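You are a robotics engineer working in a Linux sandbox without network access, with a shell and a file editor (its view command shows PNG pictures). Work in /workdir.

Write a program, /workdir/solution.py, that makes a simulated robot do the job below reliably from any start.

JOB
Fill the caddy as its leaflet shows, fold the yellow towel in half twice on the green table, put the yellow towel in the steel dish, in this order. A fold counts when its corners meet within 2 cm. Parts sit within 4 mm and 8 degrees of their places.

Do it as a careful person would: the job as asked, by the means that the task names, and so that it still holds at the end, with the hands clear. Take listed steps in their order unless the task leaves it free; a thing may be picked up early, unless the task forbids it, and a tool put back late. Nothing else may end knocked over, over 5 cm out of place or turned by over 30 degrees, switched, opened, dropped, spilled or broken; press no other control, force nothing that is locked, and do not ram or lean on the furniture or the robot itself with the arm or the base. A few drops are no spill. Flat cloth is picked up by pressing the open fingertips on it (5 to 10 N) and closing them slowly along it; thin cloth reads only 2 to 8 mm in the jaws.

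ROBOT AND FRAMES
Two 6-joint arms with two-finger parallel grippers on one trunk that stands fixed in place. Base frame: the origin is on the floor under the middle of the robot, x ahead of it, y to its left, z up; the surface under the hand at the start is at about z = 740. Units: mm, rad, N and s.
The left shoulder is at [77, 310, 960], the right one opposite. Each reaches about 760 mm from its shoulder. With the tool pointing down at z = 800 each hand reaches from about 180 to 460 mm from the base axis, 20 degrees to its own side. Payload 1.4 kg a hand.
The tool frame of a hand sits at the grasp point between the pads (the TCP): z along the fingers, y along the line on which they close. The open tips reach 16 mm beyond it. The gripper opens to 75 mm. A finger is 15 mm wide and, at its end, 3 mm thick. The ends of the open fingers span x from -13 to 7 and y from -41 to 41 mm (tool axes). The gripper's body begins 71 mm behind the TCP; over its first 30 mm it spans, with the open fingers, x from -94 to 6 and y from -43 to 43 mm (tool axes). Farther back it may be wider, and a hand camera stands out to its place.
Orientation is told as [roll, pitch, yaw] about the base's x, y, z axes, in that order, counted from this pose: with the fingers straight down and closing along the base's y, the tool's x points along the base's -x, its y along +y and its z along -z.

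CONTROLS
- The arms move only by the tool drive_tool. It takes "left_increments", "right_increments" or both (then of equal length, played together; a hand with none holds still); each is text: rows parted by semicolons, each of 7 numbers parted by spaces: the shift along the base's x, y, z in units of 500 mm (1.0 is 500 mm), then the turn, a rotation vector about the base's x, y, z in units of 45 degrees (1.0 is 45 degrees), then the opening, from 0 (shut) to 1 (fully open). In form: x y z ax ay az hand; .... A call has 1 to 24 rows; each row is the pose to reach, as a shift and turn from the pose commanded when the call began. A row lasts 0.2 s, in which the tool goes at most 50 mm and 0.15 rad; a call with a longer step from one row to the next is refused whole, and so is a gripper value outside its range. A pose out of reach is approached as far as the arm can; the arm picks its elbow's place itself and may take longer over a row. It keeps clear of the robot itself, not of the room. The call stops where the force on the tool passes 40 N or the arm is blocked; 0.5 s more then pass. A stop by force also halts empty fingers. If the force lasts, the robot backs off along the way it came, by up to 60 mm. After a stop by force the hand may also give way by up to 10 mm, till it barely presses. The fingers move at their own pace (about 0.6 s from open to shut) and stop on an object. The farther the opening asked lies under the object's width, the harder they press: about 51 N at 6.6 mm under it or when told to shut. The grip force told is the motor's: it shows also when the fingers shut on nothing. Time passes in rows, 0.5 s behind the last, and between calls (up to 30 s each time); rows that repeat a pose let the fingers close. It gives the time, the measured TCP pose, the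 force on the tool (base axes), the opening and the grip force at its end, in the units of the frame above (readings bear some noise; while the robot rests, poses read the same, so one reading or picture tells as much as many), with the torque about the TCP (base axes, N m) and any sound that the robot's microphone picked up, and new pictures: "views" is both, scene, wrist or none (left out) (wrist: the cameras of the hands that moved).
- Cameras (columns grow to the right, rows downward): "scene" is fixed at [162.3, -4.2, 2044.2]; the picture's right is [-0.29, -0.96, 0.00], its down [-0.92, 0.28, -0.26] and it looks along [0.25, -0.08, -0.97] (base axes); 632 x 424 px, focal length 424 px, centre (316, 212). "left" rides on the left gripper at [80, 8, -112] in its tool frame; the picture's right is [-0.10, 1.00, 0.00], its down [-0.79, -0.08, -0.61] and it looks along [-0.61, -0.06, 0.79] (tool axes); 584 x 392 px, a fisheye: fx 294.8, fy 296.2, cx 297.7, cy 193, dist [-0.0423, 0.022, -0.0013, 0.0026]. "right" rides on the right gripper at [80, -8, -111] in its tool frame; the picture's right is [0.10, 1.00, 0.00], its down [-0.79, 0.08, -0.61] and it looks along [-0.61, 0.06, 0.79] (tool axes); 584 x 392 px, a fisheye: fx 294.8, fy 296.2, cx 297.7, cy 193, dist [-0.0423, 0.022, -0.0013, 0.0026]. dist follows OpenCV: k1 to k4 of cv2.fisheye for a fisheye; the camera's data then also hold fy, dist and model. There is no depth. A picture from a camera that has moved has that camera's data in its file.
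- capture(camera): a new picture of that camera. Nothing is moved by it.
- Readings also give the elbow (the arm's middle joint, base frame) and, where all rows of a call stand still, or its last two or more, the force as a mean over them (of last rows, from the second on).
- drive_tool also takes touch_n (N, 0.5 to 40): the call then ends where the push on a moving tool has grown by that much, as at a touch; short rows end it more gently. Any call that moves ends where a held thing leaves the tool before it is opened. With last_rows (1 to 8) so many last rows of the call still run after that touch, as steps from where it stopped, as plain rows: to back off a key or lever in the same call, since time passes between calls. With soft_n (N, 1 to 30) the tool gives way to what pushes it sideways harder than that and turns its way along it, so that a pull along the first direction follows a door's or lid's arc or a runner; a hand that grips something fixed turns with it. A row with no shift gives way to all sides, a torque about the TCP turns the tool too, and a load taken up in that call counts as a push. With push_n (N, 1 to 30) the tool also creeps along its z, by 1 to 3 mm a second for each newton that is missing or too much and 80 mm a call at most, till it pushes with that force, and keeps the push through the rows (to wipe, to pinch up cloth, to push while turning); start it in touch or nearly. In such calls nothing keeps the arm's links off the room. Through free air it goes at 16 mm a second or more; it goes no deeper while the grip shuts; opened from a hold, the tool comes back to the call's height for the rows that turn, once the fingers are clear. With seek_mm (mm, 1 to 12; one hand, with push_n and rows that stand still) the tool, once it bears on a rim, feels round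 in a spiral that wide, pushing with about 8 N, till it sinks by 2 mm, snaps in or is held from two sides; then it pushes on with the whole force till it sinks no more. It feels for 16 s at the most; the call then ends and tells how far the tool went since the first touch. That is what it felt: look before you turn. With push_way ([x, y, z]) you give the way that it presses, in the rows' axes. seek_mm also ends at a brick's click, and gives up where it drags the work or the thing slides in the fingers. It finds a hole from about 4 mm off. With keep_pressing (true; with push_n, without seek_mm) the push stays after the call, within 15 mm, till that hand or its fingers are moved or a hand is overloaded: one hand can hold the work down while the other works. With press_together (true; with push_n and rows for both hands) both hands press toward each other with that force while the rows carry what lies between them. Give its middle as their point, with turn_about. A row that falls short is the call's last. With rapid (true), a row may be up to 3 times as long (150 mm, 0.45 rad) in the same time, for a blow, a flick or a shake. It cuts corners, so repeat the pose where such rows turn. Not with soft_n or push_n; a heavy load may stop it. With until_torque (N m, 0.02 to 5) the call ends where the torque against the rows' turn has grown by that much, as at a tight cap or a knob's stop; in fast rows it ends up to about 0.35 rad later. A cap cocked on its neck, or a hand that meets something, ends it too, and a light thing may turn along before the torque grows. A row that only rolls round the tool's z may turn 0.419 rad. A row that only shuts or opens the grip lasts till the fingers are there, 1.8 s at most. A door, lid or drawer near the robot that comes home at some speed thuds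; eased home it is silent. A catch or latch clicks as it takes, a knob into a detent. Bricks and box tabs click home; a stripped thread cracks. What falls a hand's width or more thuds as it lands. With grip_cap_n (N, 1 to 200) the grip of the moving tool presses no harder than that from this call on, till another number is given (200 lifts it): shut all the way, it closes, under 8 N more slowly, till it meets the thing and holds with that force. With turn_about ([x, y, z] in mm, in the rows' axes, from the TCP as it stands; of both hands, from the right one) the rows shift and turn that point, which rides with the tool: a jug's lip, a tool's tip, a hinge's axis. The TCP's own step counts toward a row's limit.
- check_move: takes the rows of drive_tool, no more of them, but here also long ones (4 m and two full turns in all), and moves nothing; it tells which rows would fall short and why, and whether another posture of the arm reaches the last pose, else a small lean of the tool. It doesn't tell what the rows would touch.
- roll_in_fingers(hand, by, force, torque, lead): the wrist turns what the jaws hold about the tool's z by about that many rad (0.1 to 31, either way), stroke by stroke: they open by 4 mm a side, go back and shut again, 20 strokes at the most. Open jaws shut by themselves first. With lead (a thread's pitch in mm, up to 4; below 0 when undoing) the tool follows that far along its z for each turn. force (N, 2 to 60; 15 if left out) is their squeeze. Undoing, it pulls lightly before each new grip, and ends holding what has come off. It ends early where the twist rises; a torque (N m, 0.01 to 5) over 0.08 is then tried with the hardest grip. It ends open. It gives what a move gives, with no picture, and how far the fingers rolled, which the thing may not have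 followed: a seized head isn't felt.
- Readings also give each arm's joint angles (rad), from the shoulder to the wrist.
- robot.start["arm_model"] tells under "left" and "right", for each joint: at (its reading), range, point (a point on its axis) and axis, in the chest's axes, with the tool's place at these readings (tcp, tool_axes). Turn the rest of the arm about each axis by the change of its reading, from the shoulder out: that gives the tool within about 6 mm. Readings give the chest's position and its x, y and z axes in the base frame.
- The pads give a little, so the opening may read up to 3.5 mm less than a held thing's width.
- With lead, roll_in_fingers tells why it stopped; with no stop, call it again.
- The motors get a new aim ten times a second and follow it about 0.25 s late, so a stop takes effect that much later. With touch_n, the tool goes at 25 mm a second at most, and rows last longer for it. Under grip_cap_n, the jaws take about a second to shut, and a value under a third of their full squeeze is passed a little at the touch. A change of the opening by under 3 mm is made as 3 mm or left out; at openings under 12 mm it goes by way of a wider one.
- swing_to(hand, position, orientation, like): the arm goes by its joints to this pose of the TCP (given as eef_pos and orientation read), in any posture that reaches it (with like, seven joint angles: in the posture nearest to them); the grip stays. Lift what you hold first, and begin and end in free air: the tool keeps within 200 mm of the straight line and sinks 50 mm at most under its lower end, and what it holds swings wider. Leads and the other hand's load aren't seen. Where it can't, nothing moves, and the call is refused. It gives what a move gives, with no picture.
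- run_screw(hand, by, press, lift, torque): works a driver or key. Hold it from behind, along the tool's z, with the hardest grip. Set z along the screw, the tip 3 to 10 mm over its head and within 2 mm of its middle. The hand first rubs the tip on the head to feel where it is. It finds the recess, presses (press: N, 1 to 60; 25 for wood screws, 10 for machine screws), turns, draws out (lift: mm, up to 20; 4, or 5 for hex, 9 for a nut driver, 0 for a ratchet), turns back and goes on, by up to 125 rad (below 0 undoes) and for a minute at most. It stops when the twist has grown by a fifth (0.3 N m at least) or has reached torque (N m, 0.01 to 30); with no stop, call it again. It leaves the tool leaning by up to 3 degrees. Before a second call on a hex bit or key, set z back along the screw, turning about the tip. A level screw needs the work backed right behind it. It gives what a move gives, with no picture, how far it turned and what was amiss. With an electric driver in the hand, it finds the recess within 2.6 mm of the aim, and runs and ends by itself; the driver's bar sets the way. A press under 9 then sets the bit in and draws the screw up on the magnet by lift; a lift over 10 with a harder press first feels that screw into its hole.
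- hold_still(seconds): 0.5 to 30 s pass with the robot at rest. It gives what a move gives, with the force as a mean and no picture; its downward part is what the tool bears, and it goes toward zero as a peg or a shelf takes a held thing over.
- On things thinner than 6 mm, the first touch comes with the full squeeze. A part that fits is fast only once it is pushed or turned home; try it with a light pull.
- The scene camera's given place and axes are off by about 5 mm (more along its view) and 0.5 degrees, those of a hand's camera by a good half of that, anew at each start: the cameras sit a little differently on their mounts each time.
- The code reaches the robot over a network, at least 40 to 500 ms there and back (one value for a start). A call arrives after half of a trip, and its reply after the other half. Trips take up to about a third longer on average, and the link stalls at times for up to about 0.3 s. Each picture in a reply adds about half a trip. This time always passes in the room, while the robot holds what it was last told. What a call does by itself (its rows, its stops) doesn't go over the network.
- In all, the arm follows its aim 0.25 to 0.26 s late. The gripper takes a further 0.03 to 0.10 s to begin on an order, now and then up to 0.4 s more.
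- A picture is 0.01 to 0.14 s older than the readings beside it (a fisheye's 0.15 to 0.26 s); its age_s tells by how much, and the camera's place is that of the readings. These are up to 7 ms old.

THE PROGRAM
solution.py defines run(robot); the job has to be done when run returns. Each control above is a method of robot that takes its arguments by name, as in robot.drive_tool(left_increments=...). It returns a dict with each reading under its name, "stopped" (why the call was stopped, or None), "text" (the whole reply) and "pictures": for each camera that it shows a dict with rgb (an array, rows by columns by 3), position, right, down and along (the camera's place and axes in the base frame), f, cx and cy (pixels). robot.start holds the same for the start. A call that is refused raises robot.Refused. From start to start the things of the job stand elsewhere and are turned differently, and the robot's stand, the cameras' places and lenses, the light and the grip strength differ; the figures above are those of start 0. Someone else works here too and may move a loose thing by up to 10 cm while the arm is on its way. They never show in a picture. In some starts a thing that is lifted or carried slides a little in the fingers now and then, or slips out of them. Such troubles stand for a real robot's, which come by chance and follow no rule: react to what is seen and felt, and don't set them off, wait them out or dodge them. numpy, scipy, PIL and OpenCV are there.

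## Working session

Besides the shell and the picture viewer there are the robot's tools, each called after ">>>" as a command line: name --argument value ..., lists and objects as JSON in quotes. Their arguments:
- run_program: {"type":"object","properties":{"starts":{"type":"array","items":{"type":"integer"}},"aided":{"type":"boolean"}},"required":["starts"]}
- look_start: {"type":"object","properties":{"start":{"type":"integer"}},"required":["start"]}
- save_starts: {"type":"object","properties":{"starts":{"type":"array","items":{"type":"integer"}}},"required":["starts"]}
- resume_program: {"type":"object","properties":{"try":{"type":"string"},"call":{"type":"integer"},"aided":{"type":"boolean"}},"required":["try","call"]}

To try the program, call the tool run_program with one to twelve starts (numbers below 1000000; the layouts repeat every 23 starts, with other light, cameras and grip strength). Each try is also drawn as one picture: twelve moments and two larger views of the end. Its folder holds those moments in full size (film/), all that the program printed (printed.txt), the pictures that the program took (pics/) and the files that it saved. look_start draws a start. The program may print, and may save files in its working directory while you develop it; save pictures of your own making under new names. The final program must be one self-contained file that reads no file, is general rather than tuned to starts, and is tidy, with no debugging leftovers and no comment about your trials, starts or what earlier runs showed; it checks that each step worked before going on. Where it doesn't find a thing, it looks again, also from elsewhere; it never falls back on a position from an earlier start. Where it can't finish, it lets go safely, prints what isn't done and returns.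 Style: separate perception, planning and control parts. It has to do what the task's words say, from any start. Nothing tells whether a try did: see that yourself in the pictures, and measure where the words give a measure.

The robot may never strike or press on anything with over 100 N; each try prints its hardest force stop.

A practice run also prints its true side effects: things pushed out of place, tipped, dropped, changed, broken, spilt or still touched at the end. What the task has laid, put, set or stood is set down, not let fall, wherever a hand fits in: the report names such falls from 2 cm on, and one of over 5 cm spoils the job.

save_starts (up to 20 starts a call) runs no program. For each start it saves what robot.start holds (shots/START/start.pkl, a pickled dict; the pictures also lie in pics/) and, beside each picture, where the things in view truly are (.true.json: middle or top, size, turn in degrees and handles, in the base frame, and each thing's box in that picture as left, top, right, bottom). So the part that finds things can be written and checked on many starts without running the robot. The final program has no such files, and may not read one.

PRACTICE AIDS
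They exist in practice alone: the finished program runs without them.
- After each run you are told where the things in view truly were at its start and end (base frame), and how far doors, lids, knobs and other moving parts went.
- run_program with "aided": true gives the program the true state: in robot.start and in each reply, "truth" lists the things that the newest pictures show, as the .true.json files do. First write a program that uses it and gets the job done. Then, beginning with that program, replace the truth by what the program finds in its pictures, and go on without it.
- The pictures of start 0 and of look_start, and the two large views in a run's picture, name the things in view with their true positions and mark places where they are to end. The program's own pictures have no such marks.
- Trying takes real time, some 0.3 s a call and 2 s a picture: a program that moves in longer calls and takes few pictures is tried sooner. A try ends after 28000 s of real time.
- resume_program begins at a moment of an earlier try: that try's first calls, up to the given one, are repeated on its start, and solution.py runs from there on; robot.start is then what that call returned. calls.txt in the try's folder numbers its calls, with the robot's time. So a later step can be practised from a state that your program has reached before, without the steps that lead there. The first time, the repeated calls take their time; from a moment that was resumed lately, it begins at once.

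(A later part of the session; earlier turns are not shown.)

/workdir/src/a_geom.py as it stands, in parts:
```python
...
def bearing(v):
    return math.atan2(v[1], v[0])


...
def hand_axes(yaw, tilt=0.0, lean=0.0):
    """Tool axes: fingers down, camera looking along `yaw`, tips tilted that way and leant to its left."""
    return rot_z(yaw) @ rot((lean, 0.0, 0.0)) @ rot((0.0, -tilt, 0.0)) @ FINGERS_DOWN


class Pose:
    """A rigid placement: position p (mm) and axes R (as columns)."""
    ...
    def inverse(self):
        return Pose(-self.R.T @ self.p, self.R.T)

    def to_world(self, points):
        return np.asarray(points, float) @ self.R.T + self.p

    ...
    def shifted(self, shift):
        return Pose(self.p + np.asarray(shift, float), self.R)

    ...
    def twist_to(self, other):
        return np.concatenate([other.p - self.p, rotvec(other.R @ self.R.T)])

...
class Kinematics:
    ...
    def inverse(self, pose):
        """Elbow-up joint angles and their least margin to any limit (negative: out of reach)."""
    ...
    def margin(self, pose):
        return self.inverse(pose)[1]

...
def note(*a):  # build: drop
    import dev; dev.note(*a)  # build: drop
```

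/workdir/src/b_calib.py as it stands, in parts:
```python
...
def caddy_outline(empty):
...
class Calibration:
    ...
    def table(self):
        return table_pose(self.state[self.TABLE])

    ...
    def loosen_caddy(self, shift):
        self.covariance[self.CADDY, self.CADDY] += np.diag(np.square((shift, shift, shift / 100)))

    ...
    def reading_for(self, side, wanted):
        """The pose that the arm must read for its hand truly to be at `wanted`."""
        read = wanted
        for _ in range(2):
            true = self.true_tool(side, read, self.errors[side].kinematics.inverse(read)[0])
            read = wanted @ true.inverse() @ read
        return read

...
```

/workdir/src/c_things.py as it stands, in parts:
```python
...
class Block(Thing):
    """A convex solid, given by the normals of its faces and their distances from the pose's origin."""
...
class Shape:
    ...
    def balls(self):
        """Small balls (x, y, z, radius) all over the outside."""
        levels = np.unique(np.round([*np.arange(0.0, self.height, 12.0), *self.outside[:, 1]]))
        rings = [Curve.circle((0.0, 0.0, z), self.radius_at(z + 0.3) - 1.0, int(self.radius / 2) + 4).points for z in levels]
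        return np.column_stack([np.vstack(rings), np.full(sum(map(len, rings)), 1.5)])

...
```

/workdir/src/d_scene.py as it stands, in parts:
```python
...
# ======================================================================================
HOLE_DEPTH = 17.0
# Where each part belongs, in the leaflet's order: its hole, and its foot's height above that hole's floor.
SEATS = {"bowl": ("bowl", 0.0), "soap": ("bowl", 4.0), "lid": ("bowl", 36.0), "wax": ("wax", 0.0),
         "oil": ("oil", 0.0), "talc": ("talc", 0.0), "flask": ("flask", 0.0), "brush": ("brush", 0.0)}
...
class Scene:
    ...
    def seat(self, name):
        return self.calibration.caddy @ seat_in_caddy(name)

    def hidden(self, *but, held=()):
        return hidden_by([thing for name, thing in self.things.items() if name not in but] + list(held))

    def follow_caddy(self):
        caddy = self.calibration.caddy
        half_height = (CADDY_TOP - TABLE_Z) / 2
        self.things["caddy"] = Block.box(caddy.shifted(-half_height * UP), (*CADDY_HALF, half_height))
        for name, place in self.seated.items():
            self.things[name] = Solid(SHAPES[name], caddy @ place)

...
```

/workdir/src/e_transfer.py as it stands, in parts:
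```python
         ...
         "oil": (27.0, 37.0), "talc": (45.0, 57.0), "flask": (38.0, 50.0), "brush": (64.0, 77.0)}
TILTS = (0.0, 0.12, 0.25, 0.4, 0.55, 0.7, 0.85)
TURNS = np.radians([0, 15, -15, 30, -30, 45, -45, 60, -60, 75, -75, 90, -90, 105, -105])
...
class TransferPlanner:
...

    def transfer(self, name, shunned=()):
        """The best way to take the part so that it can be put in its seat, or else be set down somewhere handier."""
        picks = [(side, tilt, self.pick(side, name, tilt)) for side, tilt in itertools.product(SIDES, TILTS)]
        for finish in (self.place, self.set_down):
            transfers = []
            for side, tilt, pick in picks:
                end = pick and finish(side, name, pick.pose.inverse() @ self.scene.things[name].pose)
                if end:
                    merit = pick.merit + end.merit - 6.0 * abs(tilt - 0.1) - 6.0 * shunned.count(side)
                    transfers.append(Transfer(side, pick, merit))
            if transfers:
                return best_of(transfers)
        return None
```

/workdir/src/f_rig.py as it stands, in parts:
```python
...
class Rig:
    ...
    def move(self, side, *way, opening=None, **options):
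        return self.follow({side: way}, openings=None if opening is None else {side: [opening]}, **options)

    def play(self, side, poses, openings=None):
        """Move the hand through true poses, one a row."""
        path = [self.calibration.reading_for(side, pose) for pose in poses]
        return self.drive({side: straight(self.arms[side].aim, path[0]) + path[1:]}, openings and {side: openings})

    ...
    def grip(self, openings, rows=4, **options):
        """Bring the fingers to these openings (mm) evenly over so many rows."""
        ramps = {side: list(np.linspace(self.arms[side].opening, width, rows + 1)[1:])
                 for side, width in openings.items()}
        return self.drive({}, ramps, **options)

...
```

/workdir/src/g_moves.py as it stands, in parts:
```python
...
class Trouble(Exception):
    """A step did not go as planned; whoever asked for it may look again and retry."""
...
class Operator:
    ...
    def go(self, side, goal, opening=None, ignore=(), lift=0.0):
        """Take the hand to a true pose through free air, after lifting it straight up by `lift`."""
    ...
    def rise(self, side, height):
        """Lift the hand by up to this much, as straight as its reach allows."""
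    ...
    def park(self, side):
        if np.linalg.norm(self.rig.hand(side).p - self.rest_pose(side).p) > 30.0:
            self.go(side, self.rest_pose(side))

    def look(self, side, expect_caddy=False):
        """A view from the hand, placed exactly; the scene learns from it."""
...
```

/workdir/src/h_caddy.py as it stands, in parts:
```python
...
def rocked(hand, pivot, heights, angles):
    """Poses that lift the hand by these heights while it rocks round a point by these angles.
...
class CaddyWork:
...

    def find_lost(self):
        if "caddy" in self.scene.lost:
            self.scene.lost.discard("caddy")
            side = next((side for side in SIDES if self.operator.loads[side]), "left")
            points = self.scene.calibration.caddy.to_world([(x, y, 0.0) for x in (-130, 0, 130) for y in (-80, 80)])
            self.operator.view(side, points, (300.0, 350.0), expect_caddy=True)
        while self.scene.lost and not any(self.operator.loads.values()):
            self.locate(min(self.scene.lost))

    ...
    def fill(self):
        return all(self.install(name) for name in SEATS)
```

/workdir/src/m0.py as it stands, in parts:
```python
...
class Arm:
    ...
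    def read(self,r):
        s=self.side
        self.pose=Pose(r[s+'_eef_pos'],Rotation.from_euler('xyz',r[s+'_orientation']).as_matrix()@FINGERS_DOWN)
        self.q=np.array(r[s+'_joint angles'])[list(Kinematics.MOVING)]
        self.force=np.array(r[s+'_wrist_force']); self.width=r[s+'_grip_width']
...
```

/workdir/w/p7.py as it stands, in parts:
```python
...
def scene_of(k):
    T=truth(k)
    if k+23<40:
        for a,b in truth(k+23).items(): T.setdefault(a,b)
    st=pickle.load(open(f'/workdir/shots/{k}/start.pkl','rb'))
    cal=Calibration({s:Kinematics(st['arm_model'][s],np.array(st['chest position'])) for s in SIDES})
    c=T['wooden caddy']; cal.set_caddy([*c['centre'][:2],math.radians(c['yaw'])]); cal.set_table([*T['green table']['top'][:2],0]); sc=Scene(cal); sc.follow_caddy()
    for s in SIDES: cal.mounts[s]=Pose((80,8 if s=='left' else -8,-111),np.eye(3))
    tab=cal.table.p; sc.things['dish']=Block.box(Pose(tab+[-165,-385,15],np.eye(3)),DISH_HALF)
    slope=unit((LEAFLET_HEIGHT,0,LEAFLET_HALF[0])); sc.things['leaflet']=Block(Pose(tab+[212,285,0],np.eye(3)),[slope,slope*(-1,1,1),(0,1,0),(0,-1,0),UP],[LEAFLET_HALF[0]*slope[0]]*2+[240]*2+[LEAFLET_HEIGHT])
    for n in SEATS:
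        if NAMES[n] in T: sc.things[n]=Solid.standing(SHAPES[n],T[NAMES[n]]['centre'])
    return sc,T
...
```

View /workdir/w/a.png

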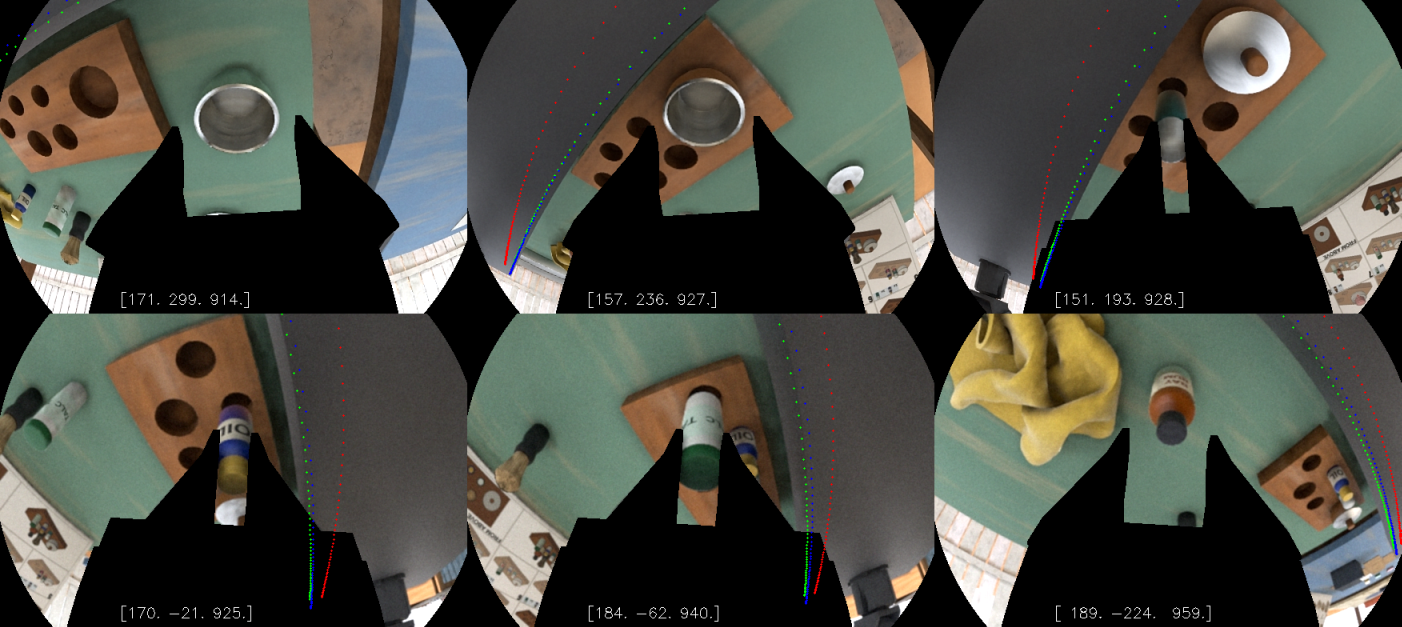

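```bash
cd /workdir; python3 - <<'EOF'
def sub(f,a,b):
    s=open('/workdir/src/'+f).read(); assert a in s,(f,a); open('/workdir/src/'+f,'w').write(s.replace(a,b))
sub('d_scene.py','HOLE_DEPTH = 17.0\n','''# The plate that carries the arms reaches out over the table.
PLATE = Block.box(Pose((0.0, 0.0, 841.0), np.eye(3)), (168.0, 500.0, 16.0))
HOLE_DEPTH = 17.0
''')
sub('d_scene.py','if name not in but] + list(held))','if name not in but] + [PLATE, *held])')
sub('e_space.py','''        self.body = [Block.box(Pose((0.0, 0.0, 841.0), np.eye(3)), (176.0, 500.0, 17.0)),
                     Block.box(Pose((-60.0, 0.0, 1300.0), np.eye(3)), (60.0, 60.0, 600.0))]
''','''        self.body = [PLATE, Block.box(Pose((-60.0, 0.0, 1300.0), np.eye(3)), (60.0, 60.0, 600.0))]
''')
sub('e_space.py','''        things = self.body + [thing for name, thing in self.scene.things.items() if name not in ignore]
        gaps = [thing.gap(balls) for thing in things]
''','''        gaps = [min(thing.gap(balls) for thing in self.body)]
        if gaps[0] < 35.0:
            as_read = self.balls(side, self.calibration.reading_for(side, pose), opening)
            gaps.append(min(thing.gap(as_read) for thing in self.body) - 6.0)
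        gaps += [thing.gap(balls) for name, thing in self.scene.things.items() if name not in ignore]
''')
sub('e_transfer.py','TILTS = (0.0, 0.12,','TILTS = (-0.15, 0.0, 0.12,')
sub('e_transfer.py','''    def transfer(self, name, shunned=()):''','''    def caddy_pull(self):
        """The hand, its pose on the wall at the bowl's hole, and the shift that gets the holes clear of the plate.

        None if they are clear as it is.
        """
        space, caddy = self.space, self.scene.calibration.caddy
        need = HOLES_BEYOND - min(self.scene.seat(name).p[0] for name in CADDY_HOLES)
        if need < 7.0:
            return None
        x, y, radius = CADDY_HOLES["bowl"]
        wall = caddy.to_world(((x - radius - CADDY_HALF[0]) / 2, y, -11.0))
        hand = tip_pose(wall, hand_axes(bearing(caddy.R[:, 1] * np.sign(caddy.R[0, 1])), -0.1))
        rim = np.column_stack([caddy.to_world(caddy_outline(()).points) - 15.0 * UP, np.ones(len(caddy_outline(()).points))])
        parts = [thing for name, thing in self.scene.things.items() if name not in ("caddy", "towel")]
        pulls = []
        for side, ahead, across in itertools.product(SIDES, (1.0, 0.7), (0.0, 15.0, -15.0, 30.0, -30.0)):
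            shift = np.array([ahead * need, across, 0.0])
            if all(space.reaches(side, hand.shifted(step)) for step in (shift, 40.0 * UP)):
                room = min(thing.gap(rim + (*shift, 0.0)) for thing in parts)
                room = min(room, space.clearance(side, hand.shifted(shift), 40.0, ignore=("caddy", "towel", "arm")) + 8.0)
                merit = min(room, 20.0) + 20.0 * ahead - 0.1 * abs(across) + 5.0 * min(space.kinematics[side].margin(hand), 0.5)
                pulls.append((merit, side, hand, shift))
        return max(pulls, key=lambda pull: pull[0])[1:] if pulls else None

    def transfer(self, name, shunned=()):''')
sub('e_transfer.py','TILTS = (','HOLES_BEYOND = 215.0\nTILTS = (')
sub('h_caddy.py','''    def find_lost(self):''','''    def pull_caddy(self, side, hand, shift):
        """Take the empty caddy by the wall at its end and slide it along the table."""
        rig, calibration = self.rig, self.scene.calibration
        planned = calibration.caddy
        self.operator.park(other(side))
        self.operator.go(side, hand.shifted(30.0 * UP), 42.0)
        view = self.operator.look(side, expect_caddy=True)
        hand = view.slack @ calibration.caddy @ planned.inverse() @ hand
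        if np.linalg.norm((hand.p - rig.hand(side).p)[:2]) > 12.0:
            raise Trouble("the caddy has been moved")
        rig.play(side, rocked(hand, hand.p, np.linspace(26.0, 0.0, 9), np.linspace(0.03, 0.0, 9)))
        rig.grip({side: 0.0}, 4)
        start = rig.hand(side).p
        note('pull', shift, rig.arms[side].width, hand.twist_to(rig.hand(side))[:3])
        if 14.0 < rig.arms[side].width < 27.0:
            rig.move(side, hand.shifted(shift + 1.5 * UP), step=6.0, rest=2)
            calibration.state[calibration.CADDY][:2] += (rig.hand(side).p - start)[:2]
        calibration.loosen_caddy(6.0)
        rig.play(side, [rig.hand(side)] * 3, [42.0])
        self.operator.rise(side, 50.0)
        self.operator.look(side, expect_caddy=True)
        note('pulled', calibration.state[calibration.CADDY])

    def make_room(self):
        """Slide the caddy out from under the robot's plate, if its holes lie too near that."""
        for _ in range(3):
            pull = self.planner.caddy_pull()
            if pull is None:
                return
            try:
                self.pull_caddy(*pull)
            except Trouble as trouble:
                print(f"Trying again: {trouble}.")

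    def find_lost(self):''')
sub('h_caddy.py','        return all(self.install','        self.make_room()\n        return all(self.install')
sub('../w/p7.py','''    for n in SEATS:
        if n not in sc.things: out''','''    pu=P.caddy_pull()
    if pu: out.append(str((pu[0],pu[2].round()))); sc.calibration.state[sc.calibration.CADDY][:2]+=pu[2][:2]; sc.follow_caddy()
    for n in SEATS:
        if n not in sc.things: out''')
EOF
(python3 w/p7.py 0 > w/o0.txt & python3 w/p7.py 1 > w/o1.txt; wait); sort -n w/o0.txt w/o1.txt | grep -E "array|RELAY|NONE"
```

```text
3 ('left', array([16.,  0.,  0.]))|bo l7|so l7 d12|li l7|wa l7|oi l7|ta r7|fl r7|br r7 16s
9 ('left', array([25., 30.,  0.]))|bo r32|so l7 d12|li l7|wa l7|oi l7|ta l7|fl l7|br l7 14s
14 ('left', array([37.,  0.,  0.]))|bo l7|so l14 d12|li l7|wa l7|oi l7|ta l7|fl l7|br l0 14s
```

>>> run_program --starts '[0,3,5,9,14,17,12,20,16,7]' --aided true

```text
start 0: the program ran to its end; ended at 433 s after 206 calls; force stops 0; side effects: none; picture: runs/016_start0/film.png
truly, at the start (base frame, mm): wooden caddy middle [334.0, 148.0, 752.0], turned -96.0 degrees; lather bowl middle [417.0, 372.0, 761.0], turned -16.0 degrees; lather brush middle [556.0, 194.0, 785.0], turned 5.0 degrees; wax stick middle [612.0, -77.0, 768.0], turned -128.0 degrees; aftershave flask middle [515.0, 263.0, 785.0], turned 12.0 degrees; talc shaker middle [639.0, 294.0, 777.0], turned -107.0 degrees; beard oil middle [645.0, 29.0, 772.0], turned 129.0 degrees; soap cake middle [424.0, -49.0, 753.0], turned 31.0 degrees; bowl lid middle [453.0, 175.0, 753.0], turned -81.0 degrees; yellow towel middle [457.0, -196.0, 761.0], its own corners [[446.0, -113.0, 746.0], [368.0, -255.0, 748.0], [489.0, -355.0,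 743.0], [538.0, -161.0, 743.0]], 32% lying open; green table top [610.0, -150.0, 740.0], turned -90.0 degrees; steel dish top [445.0, -535.0, 744.0], turned -90.0 degrees
truly, at the end (base frame, mm): wooden caddy middle [334.0, 148.0, 752.0], turned -96.0 degrees; lather bowl middle [328.0, 216.0, 768.0], turned 69.0 degrees; lather brush middle [354.0, 151.0, 792.0], turned -39.0 degrees; wax stick middle [305.0, 155.0, 775.0], turned -90.0 degrees; aftershave flask middle [346.0, 104.0, 792.0], turned -33.0 degrees; talc shaker middle [308.0, 64.0, 784.0], turned -150.0 degrees; beard oil middle [297.0, 111.0, 779.0], turned 173.0 degrees; bowl lid middle [329.0, 216.0, 796.0], turned -81.0 degrees; yellow towel middle [457.0, -196.0, 761.0], its own corners [[446.0, -113.0, 746.0], [368.0, -255.0, 748.0], [489.0, -355.0, 743.0], [538.0, -161.0, 743.0]], 32% lying open; green table top [610.0, -150.0, 740.0], turned -90.0 degrees; steel dish top [445.0, -535.0, 744.0], turned -90.0 degrees; steel dish middle [445.0, -535.0, 755.0], turned -90.0 degrees; label feeder middle [491.0, 830.0, 777.0], turned -90.0 degrees
Trying again: the bowl does not go into its seat.
Trying again: the oil does not go into its seat.
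filled True 206

start 3: the program ran to its end; ended at 529 s after 262 calls; force stops 0; side effects: lather bowl is still touched; picture: runs/016_start3/film.png
truly, at the start (base frame, mm): wooden caddy middle [233.0, 109.0, 752.0], turned -90.0 degrees; lather bowl middle [262.0, 285.0, 761.0], turned -96.0 degrees; lather brush middle [420.0, -13.0, 785.0], turned -178.0 degrees; wax stick middle [363.0, 171.0, 768.0], turned -72.0 degrees; aftershave flask middle [261.0, -168.0, 785.0], turned -63.0 degrees; talc shaker middle [354.0, 11.0, 777.0], turned 35.0 degrees; beard oil middle [338.0, -89.0, 772.0], turned -40.0 degrees; soap cake middle [419.0, 153.0, 753.0], turned -83.0 degrees; bowl lid middle [449.0, 227.0, 753.0], turned -175.0 degrees; yellow towel middle [326.0, -301.0, 760.0], its own corners [[341.0, -243.0, 743.0], [231.0, -354.0, 749.0], [346.0, -468.0, 743.0], [418.0, -269.0, 743.0]], 34% lying open; green table top [460.0, -250.0, 740.0], turned -90.0 degrees; steel dish top [295.0, -635.0, 744.0], turned -90.0 degrees; label feeder middle [341.0, 730.0, 777.0], turned -90.0 degrees
truly, at the end (base frame, mm): wooden caddy middle [242.0, 108.0, 752.0], turned -91.0 degrees; lather bowl middle [260.0, 522.0, 922.0], turned -31.0 degrees; lather brush middle [420.0, -13.0, 785.0], turned -178.0 degrees; wax stick middle [363.0, 171.0, 768.0], turned -72.0 degrees; aftershave flask middle [261.0, -168.0, 785.0], turned -63.0 degrees; talc shaker middle [354.0, 11.0, 777.0], turned 35.0 degrees; beard oil middle [338.0, -89.0, 772.0], turned -40.0 degrees; soap cake middle [260.0, 521.0, 918.0], turned -16.0 degrees; bowl lid middle [449.0, 227.0, 753.0], turned -175.0 degrees; yellow towel middle [326.0, -301.0, 760.0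], its own corners [[341.0, -243.0, 743.0], [231.0, -354.0, 749.0], [346.0, -468.0, 743.0], [418.0, -269.0, 743.0]], 34% lying open; green table top [460.0, -250.0, 740.0], turned -90.0 degrees; steel dish top [295.0, -635.0, 744.0], turned -90.0 degrees; steel dish middle [295.0, -635.0, 755.0], turned -90.0 degrees; label feeder middle [341.0, 730.0, 777.0], turned -90.0 degrees; mailer right inner wall middle [246.0, 863.0, 741.0], turned to -0.0 degrees (shut 90.0, open 0.0); mailer right wall top middle [246.0, 898.0, 741.0], turned to -0.0 degrees (shut 90.0, open 0.0)
truly, parts that move: mailer right inner wall turns from 90 (shut) to 0 (open) degrees: -0 at the start, -0 to -0 on the way, -0 at the end; mailer right wall top turns from 90 (shut) to 0 (open) degrees: -0 at the start, -0 to -0 on the way, -0 at the end
Trying again: the soap does not sit in its seat.
Trying again: the soap cannot be found.
Trying again: the soap cannot be found.
Trying again: the soap cannot be found.
Trying again: the soap cannot be found.
Trying again: the soap cannot be found.
Trying again: the soap cannot be found.
filled False 262

start 5: the program ran to its end; ended at 281 s after 141 calls; force stops 0; side effects: none; picture: runs/016_start5/film.png
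truly, at the start (base frame, mm): wooden caddy middle [375.0, 71.0, 752.0], turned -88.0 degrees; lather bowl middle [329.0, 259.0, 761.0], turned -68.0 degrees; lather brush middle [510.0, 57.0, 785.0], turned -52.0 degrees; wax stick middle [490.0, 246.0, 768.0], turned -128.0 degrees; aftershave flask middle [607.0, 209.0, 785.0], turned 103.0 degrees; talc shaker middle [497.0, 134.0, 777.0], turned -48.0 degrees; beard oil middle [585.0, -126.0, 772.0], turned 150.0 degrees; soap cake middle [636.0, 46.0, 753.0], turned -65.0 degrees; bowl lid middle [548.0, -47.0, 753.0], turned 24.0 degrees; yellow towel middle [443.0, -212.0, 761.0], its own corners [[462.0, -148.0, 743.0], [347.0, -257.0, 752.0], [440.0, -371.0, 743.0], [538.0, -183.0, 743.0]], 33% lying open; green table top [560.0, -200.0, 740.0], turned -90.0 degrees; steel dish top [395.0, -585.0, 744.0], turned -90.0 degrees; label feeder middle [441.0, 780.0, 777.0], turned -90.0 degrees; steel dish middle [395.0, -585.0, 755.0], turned -90.0 degrees
truly, at the end (base frame, mm): wooden caddy middle [375.0, 71.0, 752.0], turned -87.0 degrees; lather bowl middle [360.0, 136.0, 768.0], turned -88.0 degrees; lather brush middle [394.0, 76.0, 792.0], turned -58.0 degrees; wax stick middle [344.0, 74.0, 775.0], turned -160.0 degrees; aftershave flask middle [394.0, 29.0, 792.0], turned 74.0 degrees; talc shaker middle [362.0, -16.0, 784.0], turned -75.0 degrees; beard oil middle [342.0, 28.0, 779.0], turned -178.0 degrees; bowl lid middle [359.0, 135.0, 796.0], turned 52.0 degrees; yellow towel middle [443.0, -212.0, 761.0], its own corners [[462.0, -148.0, 743.0], [347.0, -257.0, 752.0], [440.0, -371.0, 743.0], [538.0, -183.0, 743.0]], 33% lying open; green table top [560.0, -200.0, 740.0], turned -90.0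 degrees; steel dish top [395.0, -585.0, 744.0], turned -90.0 degrees; steel dish middle [395.0, -585.0, 755.0], turned -90.0 degrees
filled True 141

start 9: the program ran to its end; ended at 591 s after 306 calls; force stops 0; side effects: lather bowl is still touched; picture: runs/016_start9/film.png
truly, at the start (base frame, mm): wooden caddy middle [217.0, 151.0, 752.0], turned -96.0 degrees; lather bowl middle [450.0, -49.0, 761.0], turned 9.0 degrees; lather brush middle [389.0, 75.0, 785.0], turned -28.0 degrees; wax stick middle [453.0, 60.0, 768.0], turned 98.0 degrees; aftershave flask middle [278.0, 356.0, 785.0], turned -90.0 degrees; talc shaker middle [501.0, 203.0, 777.0], turned 173.0 degrees; beard oil middle [448.0, 197.0, 772.0], turned 50.0 degrees; soap cake middle [293.0, -63.0, 753.0], turned -83.0 degrees; bowl lid middle [352.0, 230.0, 753.0], turned 23.0 degrees; yellow towel middle [411.0, -200.0, 761.0], its own corners [[361.0, -127.0, 756.0], [331.0, -274.0, 747.0], [491.0, -346.0, 743.0], [477.0, -138.0, 743.0]], 34% lying open; green table top [460.0, -150.0, 740.0], turned -90.0 degrees; steel dish top [295.0, -535.0, 744.0], turned -90.0 degrees; label feeder middle [341.0, 830.0, 777.0], turned -90.0 degrees
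truly, at the end (base frame, mm): wooden caddy middle [248.0, 193.0, 752.0], turned -97.0 degrees; lather bowl middle [257.0, 524.0, 921.0], turned 131.0 degrees; lather brush middle [389.0, 75.0, 785.0], turned -28.0 degrees; wax stick middle [453.0, 60.0, 768.0], turned 98.0 degrees; aftershave flask middle [278.0, 356.0, 785.0], turned -90.0 degrees; talc shaker middle [501.0, 203.0, 777.0], turned 173.0 degrees; beard oil middle [448.0, 197.0, 772.0], turned 50.0 degrees; soap cake middle [256.0, 523.0, 917.0], turned 16.0 degrees; bowl lid middle [352.0, 230.0, 753.0], turned 23.0 degrees; yellow towel middle [411.0, -200.0, 761.0], its own corners [[361.0, -127.0, 756.0], [331.0, -274.0, 747.0], [491.0, -346.0, 743.0], [477.0, -138.0, 743.0]], 34% lying open; green table top [460.0, -150.0, 740.0], turned -90.0 degrees; steel dish top [295.0, -535.0, 744.0], turned -90.0 degrees; steel dish middle [295.0, -535.0, 755.0], turned -90.0 degrees; label feeder middle [341.0, 830.0, 777.0], turned -90.0 degrees
Trying again: the bowl does not go into its seat.
Trying again: things have been moved near the bowl.
Trying again: the soap does not sit in its seat.
Trying again: the soap cannot be found.
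Trying again: the soap cannot be found.
Trying again: the soap cannot be found.
Trying again: the soap cannot be found.
Trying again: the soap cannot be found.
Trying again: the soap cannot be found.
filled False 306

start 14: the program ran to its end; ended at 425 s after 242 calls; force stops 0; side effects: none; picture: runs/016_start14/film.png
truly, at the start (base frame, mm): wooden caddy middle [201.0, -19.0, 752.0], turned 96.0 degrees; lather bowl middle [320.0, 158.0, 761.0], turned 25.0 degrees; lather brush middle [344.0, 312.0, 785.0], turned -39.0 degrees; wax stick middle [240.0, 292.0, 768.0], turned -128.0 degrees; aftershave flask middle [471.0, 215.0, 785.0], turned 92.0 degrees; talc shaker middle [400.0, 38.0, 777.0], turned 2.0 degrees; beard oil middle [481.0, 153.0, 772.0], turned -158.0 degrees; soap cake middle [487.0, 40.0, 753.0], turned 115.0 degrees; bowl lid middle [471.0, 341.0, 753.0], turned -55.0 degrees; yellow towel middle [356.0, -201.0, 762.0], its own corners [[370.0, -135.0, 743.0], [262.0, -251.0, 749.0], [379.0, -366.0, 743.0], [443.0, -157.0, 743.0]], 31% lying open; green table top [460.0, -150.0, 740.0], turned -90.0 degrees; steel dish top [295.0, -535.0, 744.0], turned -90.0 degrees; caddy leaflet middle [658.0, 73.0, 873.0], turned -88.0 degrees
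truly, at the end (base frame, mm): wooden caddy middle [236.0, -22.0, 752.0], turned 96.0 degrees; lather bowl middle [254.0, -86.0, 768.0], turned -11.0 degrees; lather brush middle [344.0, 312.0, 785.0], turned -39.0 degrees; wax stick middle [240.0, 292.0, 768.0], turned -128.0 degrees; aftershave flask middle [471.0, 215.0, 785.0], turned 92.0 degrees; talc shaker middle [400.0, 38.0, 777.0], turned 2.0 degrees; beard oil middle [481.0, 153.0, 772.0], turned -158.0 degrees; soap cake middle [254.0, -86.0, 764.0], turned 83.0 degrees; bowl lid middle [471.0, 341.0, 753.0], turned -55.0 degrees; yellow towel middle [356.0, -201.0, 762.0], its own corners [[370.0, -135.0, 743.0], [262.0, -251.0, 749.0], [379.0, -366.0, 743.0], [443.0, -157.0, 743.0]], 31% lying open; green table top [460.0, -150.0, 740.0], turned -90.0 degrees; steel dish top [295.0, -535.0, 744.0], turned -90.0 degrees; steel dish middle [295.0, -535.0, 755.0], turned -90.0 degrees; label feeder middle [341.0, 830.0, 777.0], turned -90.0 degrees
Trying again: the soap does not sit in its seat.
Trying again: no hand can take the soap.
Trying again: the soap cannot be found.
Trying again: the soap cannot be found.
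Trying again: the soap cannot be found.
Trying again: the soap cannot be found.
Trying again: the soap cannot be found.
filled False 242

start 17: the program ran to its end; ended at 394 s after 223 calls; force stops 0; side effects: none; picture: runs/016_start17/film.png
truly, at the start (base frame, mm): wooden caddy middle [381.0, -35.0, 752.0], turned -87.0 degrees; lather bowl middle [511.0, 116.0, 761.0], turned -164.0 degrees; lather brush middle [507.0, 44.0, 785.0], turned 5.0 degrees; wax stick middle [591.0, 170.0, 768.0], turned 122.0 degrees; aftershave flask middle [585.0, 37.0, 785.0], turned -54.0 degrees; talc shaker middle [350.0, 304.0, 777.0], turned 86.0 degrees; beard oil middle [383.0, 142.0, 772.0], turned 6.0 degrees; soap cake middle [489.0, -97.0, 753.0], turned -133.0 degrees; bowl lid middle [558.0, 279.0, 753.0], turned -129.0 degrees; yellow towel middle [474.0, -293.0, 758.0], its own corners [[482.0, -204.0, 749.0], [371.0, -317.0, 748.0], [458.0, -457.0, 743.0], [583.0, -288.0, 743.0]], 34% lying open; green table top [560.0, -250.0, 740.0], turned -90.0 degrees; steel dish top [395.0, -635.0, 744.0], turned -90.0 degrees; label feeder middle [441.0, 730.0, 777.0], turned -90.0 degrees
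truly, at the end (base frame, mm): wooden caddy middle [381.0, -35.0, 752.0], turned -87.0 degrees; lather bowl middle [364.0, 29.0, 768.0], turned -125.0 degrees; lather brush middle [507.0, 44.0, 785.0], turned 5.0 degrees; wax stick middle [591.0, 170.0, 768.0], turned 122.0 degrees; aftershave flask middle [585.0, 37.0, 785.0], turned -54.0 degrees; talc shaker middle [350.0, 304.0, 777.0], turned 86.0 degrees; beard oil middle [383.0, 142.0, 772.0], turned 6.0 degrees; soap cake middle [365.0, 30.0, 764.0], turned -111.0 degrees; bowl lid middle [558.0, 279.0, 753.0], turned -129.0 degrees; yellow towel middle [474.0, -293.0, 758.0], its own corners [[482.0, -204.0, 749.0], [371.0, -317.0, 748.0], [458.0, -457.0, 743.0], [583.0, -288.0, 743.0]], 34% lying open; green table top [560.0, -250.0, 740.0], turned -90.0 degrees; steel dish top [395.0, -635.0, 744.0], turned -90.0 degrees; steel dish middle [395.0, -635.0, 755.0], turned -90.0 degrees; label feeder middle [441.0, 730.0, 777.0], turned -90.0 degrees; mailer right inner wall middle [346.0, 863.0, 741.0], turned to -0.0 degrees (shut 90.0, open 0.0); mailer right wall top middle [346.0, 898.0, 741.0], turned to -0.0 degrees (shut 90.0, open 0.0)
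truly, parts that move: mailer right inner wall turns from 90 (shut) to 0 (open) degrees: -0 at the start, -0 to -0 on the way, -0 at the end; mailer right wall top turns from 90 (shut) to 0 (open) degrees: -0 at the start, -0 to -0 on the way, -0 at the end
Trying again: the soap does not sit in its seat.
Trying again: no hand can take the soap.
Trying again: the soap cannot be found.
Trying again: the soap cannot be found.
Trying again: the soap cannot be found.
Trying again: the soap cannot be found.
Trying again: the soap cannot be found.
filled False 223

start 12: the program ran to its end; ended at 301 s after 125 calls; force stops 0; side effects: none; picture: runs/016_start12/film.png
truly, at the start (base frame, mm): wooden caddy middle [295.0, 86.0, 752.0], turned -86.0 degrees; lather bowl middle [332.0, 258.0, 761.0], turned -32.0 degrees; lather brush middle [448.0, 267.0, 785.0], turned 114.0 degrees; wax stick middle [386.0, -142.0, 768.0], turned -139.0 degrees; aftershave flask middle [465.0, -139.0, 785.0], turned -73.0 degrees; talc shaker middle [403.0, 114.0, 777.0], turned -60.0 degrees; beard oil middle [553.0, 252.0, 772.0], turned -27.0 degrees; soap cake middle [475.0, -6.0, 753.0], turned 91.0 degrees; bowl lid middle [482.0, 78.0, 753.0], turned 173.0 degrees; yellow towel middle [452.0, -309.0, 758.0], its own corners [[456.0, -243.0, 743.0], [369.0, -373.0, 747.0], [488.0, -469.0, 743.0], [540.0, -273.0, 743.0]], 33% lying open; green table top [560.0, -250.0, 740.0], turned -90.0 degrees; steel dish top [395.0, -635.0, 744.0], turned -90.0 degrees; label feeder middle [441.0, 730.0, 777.0], turned -90.0 degrees
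truly, at the end (base frame, mm): wooden caddy middle [295.0, 86.0, 752.0], turned -86.0 degrees; lather bowl middle [277.0, 151.0, 768.0], turned -57.0 degrees; lather brush middle [313.0, 92.0, 792.0], turned 65.0 degrees; wax stick middle [265.0, 86.0, 775.0], turned -103.0 degrees; aftershave flask middle [315.0, 44.0, 792.0], turned -100.0 degrees; talc shaker middle [285.0, -2.0, 784.0], turned -85.0 degrees; beard oil middle [263.0, 43.0, 779.0], turned -88.0 degrees; bowl lid middle [277.0, 150.0, 796.0], turned 167.0 degrees; yellow towel middle [452.0, -309.0, 758.0], its own corners [[456.0, -243.0, 743.0], [369.0, -373.0, 747.0], [488.0, -469.0, 743.0], [540.0, -273.0, 743.0]], 33% lying open; green table top [560.0, -250.0, 740.0], turned -90.0 degrees; steel dish top [395.0, -635.0, 744.0], turned -90.0 degrees; steel dish middle [395.0, -635.0, 755.0], turned -90.0 degrees; label feeder middle [441.0, 730.0, 777.0], turned -90.0 degrees
truly, parts that move: mailer right inner wall turns from 90 (shut) to 0 (open) degrees: -0 at the start, -0 to -0 on the way, -0 at the end; mailer right wall top turns from 90 (shut) to 0 (open) degrees: -0 at the start, -0 to -0 on the way, -0 at the end
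Trying again: the flask is not where it was.
filled True 125

start 20: the program ran to its end; ended at 248 s after 128 calls; force stops 0; side effects: none; picture: runs/016_start20/film.png
truly, at the start (base frame, mm): wooden caddy middle [281.0, 131.0, 752.0], turned -91.0 degrees; lather bowl middle [632.0, 151.0, 761.0], turned 4.0 degrees; lather brush middle [424.0, -7.0, 785.0], turned -164.0 degrees; wax stick middle [628.0, -31.0, 768.0], turned 149.0 degrees; aftershave flask middle [424.0, 231.0, 785.0], turned -164.0 degrees; talc shaker middle [607.0, 38.0, 777.0], turned -172.0 degrees; beard oil middle [349.0, 280.0, 772.0], turned -171.0 degrees; soap cake middle [468.0, 95.0, 753.0], turned 67.0 degrees; bowl lid middle [627.0, 366.0, 753.0], turned -85.0 degrees; yellow towel middle [418.0, -132.0, 758.0], its own corners [[415.0, -70.0, 743.0], [340.0, -211.0, 749.0], [490.0, -287.0, 743.0], [500.0, -80.0, 743.0]], 35% lying open; green table top [560.0, -150.0, 740.0], turned -90.0 degrees; steel dish top [395.0, -535.0, 744.0], turned -90.0 degrees
truly, at the end (base frame, mm): wooden caddy middle [281.0, 131.0, 752.0], turned -91.0 degrees; lather brush middle [300.0, 136.0, 792.0], turned -174.0 degrees; wax stick middle [250.0, 135.0, 775.0], turned -154.0 degrees; aftershave flask middle [297.0, 88.0, 792.0], turned 164.0 degrees; talc shaker middle [264.0, 45.0, 784.0], turned 146.0 degrees; beard oil middle [246.0, 91.0, 779.0], turned 142.0 degrees; bowl lid middle [270.0, 198.0, 796.0], turned -164.0 degrees; yellow towel middle [418.0, -132.0, 758.0], its own corners [[415.0, -70.0, 743.0], [340.0, -211.0, 749.0], [490.0, -287.0, 743.0], [500.0, -80.0, 743.0]], 35% lying open; green table top [560.0, -150.0, 740.0],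 turned -90.0 degrees; steel dish top [395.0, -535.0, 744.0], turned -90.0 degrees; steel dish middle [395.0, -535.0, 755.0], turned -90.0 degrees; label feeder middle [441.0, 830.0, 777.0], turned -90.0 degrees
Trying again: the bowl is not over its seat.
filled True 128

start 16: the program ran to its end; ended at 329 s after 194 calls; force stops 0; side effects: none; picture: runs/016_start16/film.png
truly, at the start (base frame, mm): wooden caddy middle [343.0, 300.0, 752.0], turned -99.0 degrees; lather bowl middle [453.0, 485.0, 761.0], turned 120.0 degrees; lather brush middle [513.0, 222.0, 785.0], turned -112.0 degrees; wax stick middle [617.0, 63.0, 768.0], turned 41.0 degrees; aftershave flask middle [581.0, 125.0, 785.0], turned 159.0 degrees; talc shaker middle [537.0, 483.0, 777.0], turned -149.0 degrees; beard oil middle [621.0, 320.0, 772.0], turned 56.0 degrees; soap cake middle [485.0, 286.0, 753.0], turned 12.0 degrees; bowl lid middle [476.0, 384.0, 753.0], turned -8.0 degrees; yellow towel middle [498.0, -118.0, 758.0], its own corners [[487.0, -35.0, 759.0], [389.0, -146.0, 749.0], [490.0, -291.0, 743.0], [566.0, -112.0, 745.0]], 37% lying open; green table top [610.0, -50.0, 740.0], turned -90.0 degrees; steel dish top [445.0, -435.0, 744.0], turned -90.0 degrees
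truly, at the end (base frame, mm): wooden caddy middle [343.0, 300.0, 752.0], turned -99.0 degrees; lather bowl middle [340.0, 368.0, 768.0], turned 109.0 degrees; lather brush middle [513.0, 222.0, 785.0], turned -112.0 degrees; wax stick middle [617.0, 63.0, 768.0], turned 41.0 degrees; aftershave flask middle [581.0, 125.0, 785.0], turned 159.0 degrees; talc shaker middle [537.0, 483.0, 777.0], turned -149.0 degrees; beard oil middle [621.0, 320.0, 772.0], turned 56.0 degrees; soap cake middle [339.0, 368.0, 764.0], turned 31.0 degrees; bowl lid middle [476.0, 384.0, 753.0], turned -8.0 degrees; yellow towel middle [498.0, -118.0, 758.0], its own corners [[487.0, -35.0, 759.0], [389.0, -146.0, 749.0], [490.0, -291.0, 743.0], [566.0, -112.0, 745.0]], 37% lying open; green table top [610.0, -50.0, 740.0], turned -90.0 degrees; steel dish top [445.0, -435.0, 744.0], turned -90.0 degrees; steel dish middle [445.0, -435.0, 755.0], turned -90.0 degrees
Trying again: the soap is not where it was.
Trying again: the soap does not sit in its seat.
Trying again: no hand can take the soap.
Trying again: the soap cannot be found.
Trying again: the soap cannot be found.
Trying again: the soap cannot be found.
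Trying again: the soap cannot be found.
filled False 194

start 7: the program ran to its end; ended at 250 s after 129 calls; force stops 0; side effects: none; picture: runs/016_start7/film.png
truly, at the start (base frame, mm): wooden caddy middle [307.0, 35.0, 752.0], turned -90.0 degrees; lather bowl middle [335.0, 274.0, 761.0], turned 43.0 degrees; lather brush middle [429.0, 163.0, 785.0], turned -137.0 degrees; wax stick middle [469.0, 109.0, 768.0], turned -162.0 degrees; aftershave flask middle [575.0, 225.0, 785.0], turned 177.0 degrees; talc shaker middle [398.0, -55.0, 777.0], turned -92.0 degrees; beard oil middle [588.0, 72.0, 772.0], turned -117.0 degrees; soap cake middle [506.0, 36.0, 753.0], turned 30.0 degrees; bowl lid middle [454.0, 244.0, 753.0], turned -97.0 degrees; yellow towel middle [458.0, -186.0, 758.0], its own corners [[428.0, -106.0, 752.0], [362.0, -247.0, 749.0], [490.0, -356.0, 743.0], [533.0, -158.0, 743.0]], 37% lying open; green table top [560.0, -200.0, 740.0], turned -90.0 degrees; steel dish top [395.0, -585.0, 744.0], turned -90.0 degrees; steel dish middle [395.0, -585.0, 755.0], turned -90.0 degrees; label feeder middle [441.0, 780.0, 777.0], turned -90.0 degrees
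truly, at the end (base frame, mm): wooden caddy middle [306.0, 35.0, 752.0], turned -90.0 degrees; lather bowl middle [293.0, 100.0, 768.0], turned 41.0 degrees; lather brush middle [326.0, 39.0, 792.0], turned -176.0 degrees; wax stick middle [277.0, 40.0, 775.0], turned 172.0 degrees; aftershave flask middle [324.0, -8.0, 792.0], turned 136.0 degrees; talc shaker middle [291.0, -52.0, 784.0], turned -80.0 degrees; beard oil middle [273.0, -5.0, 779.0], turned -179.0 degrees; bowl lid middle [294.0, 100.0, 796.0], turned -130.0 degrees; yellow towel middle [458.0, -186.0, 758.0], its own corners [[428.0, -106.0, 752.0], [362.0, -247.0, 749.0], [490.0, -356.0, 743.0], [533.0, -158.0, 743.0]], 37% lying open; green table top [560.0, -200.0, 740.0], turned -90.0 degrees; steel dish top [395.0, -585.0, 744.0], turned -90.0 degrees; steel dish middle [395.0, -585.0, 755.0], turned -90.0 degrees
Trying again: the bowl has slipped out of the fingers.
filled True 129
```

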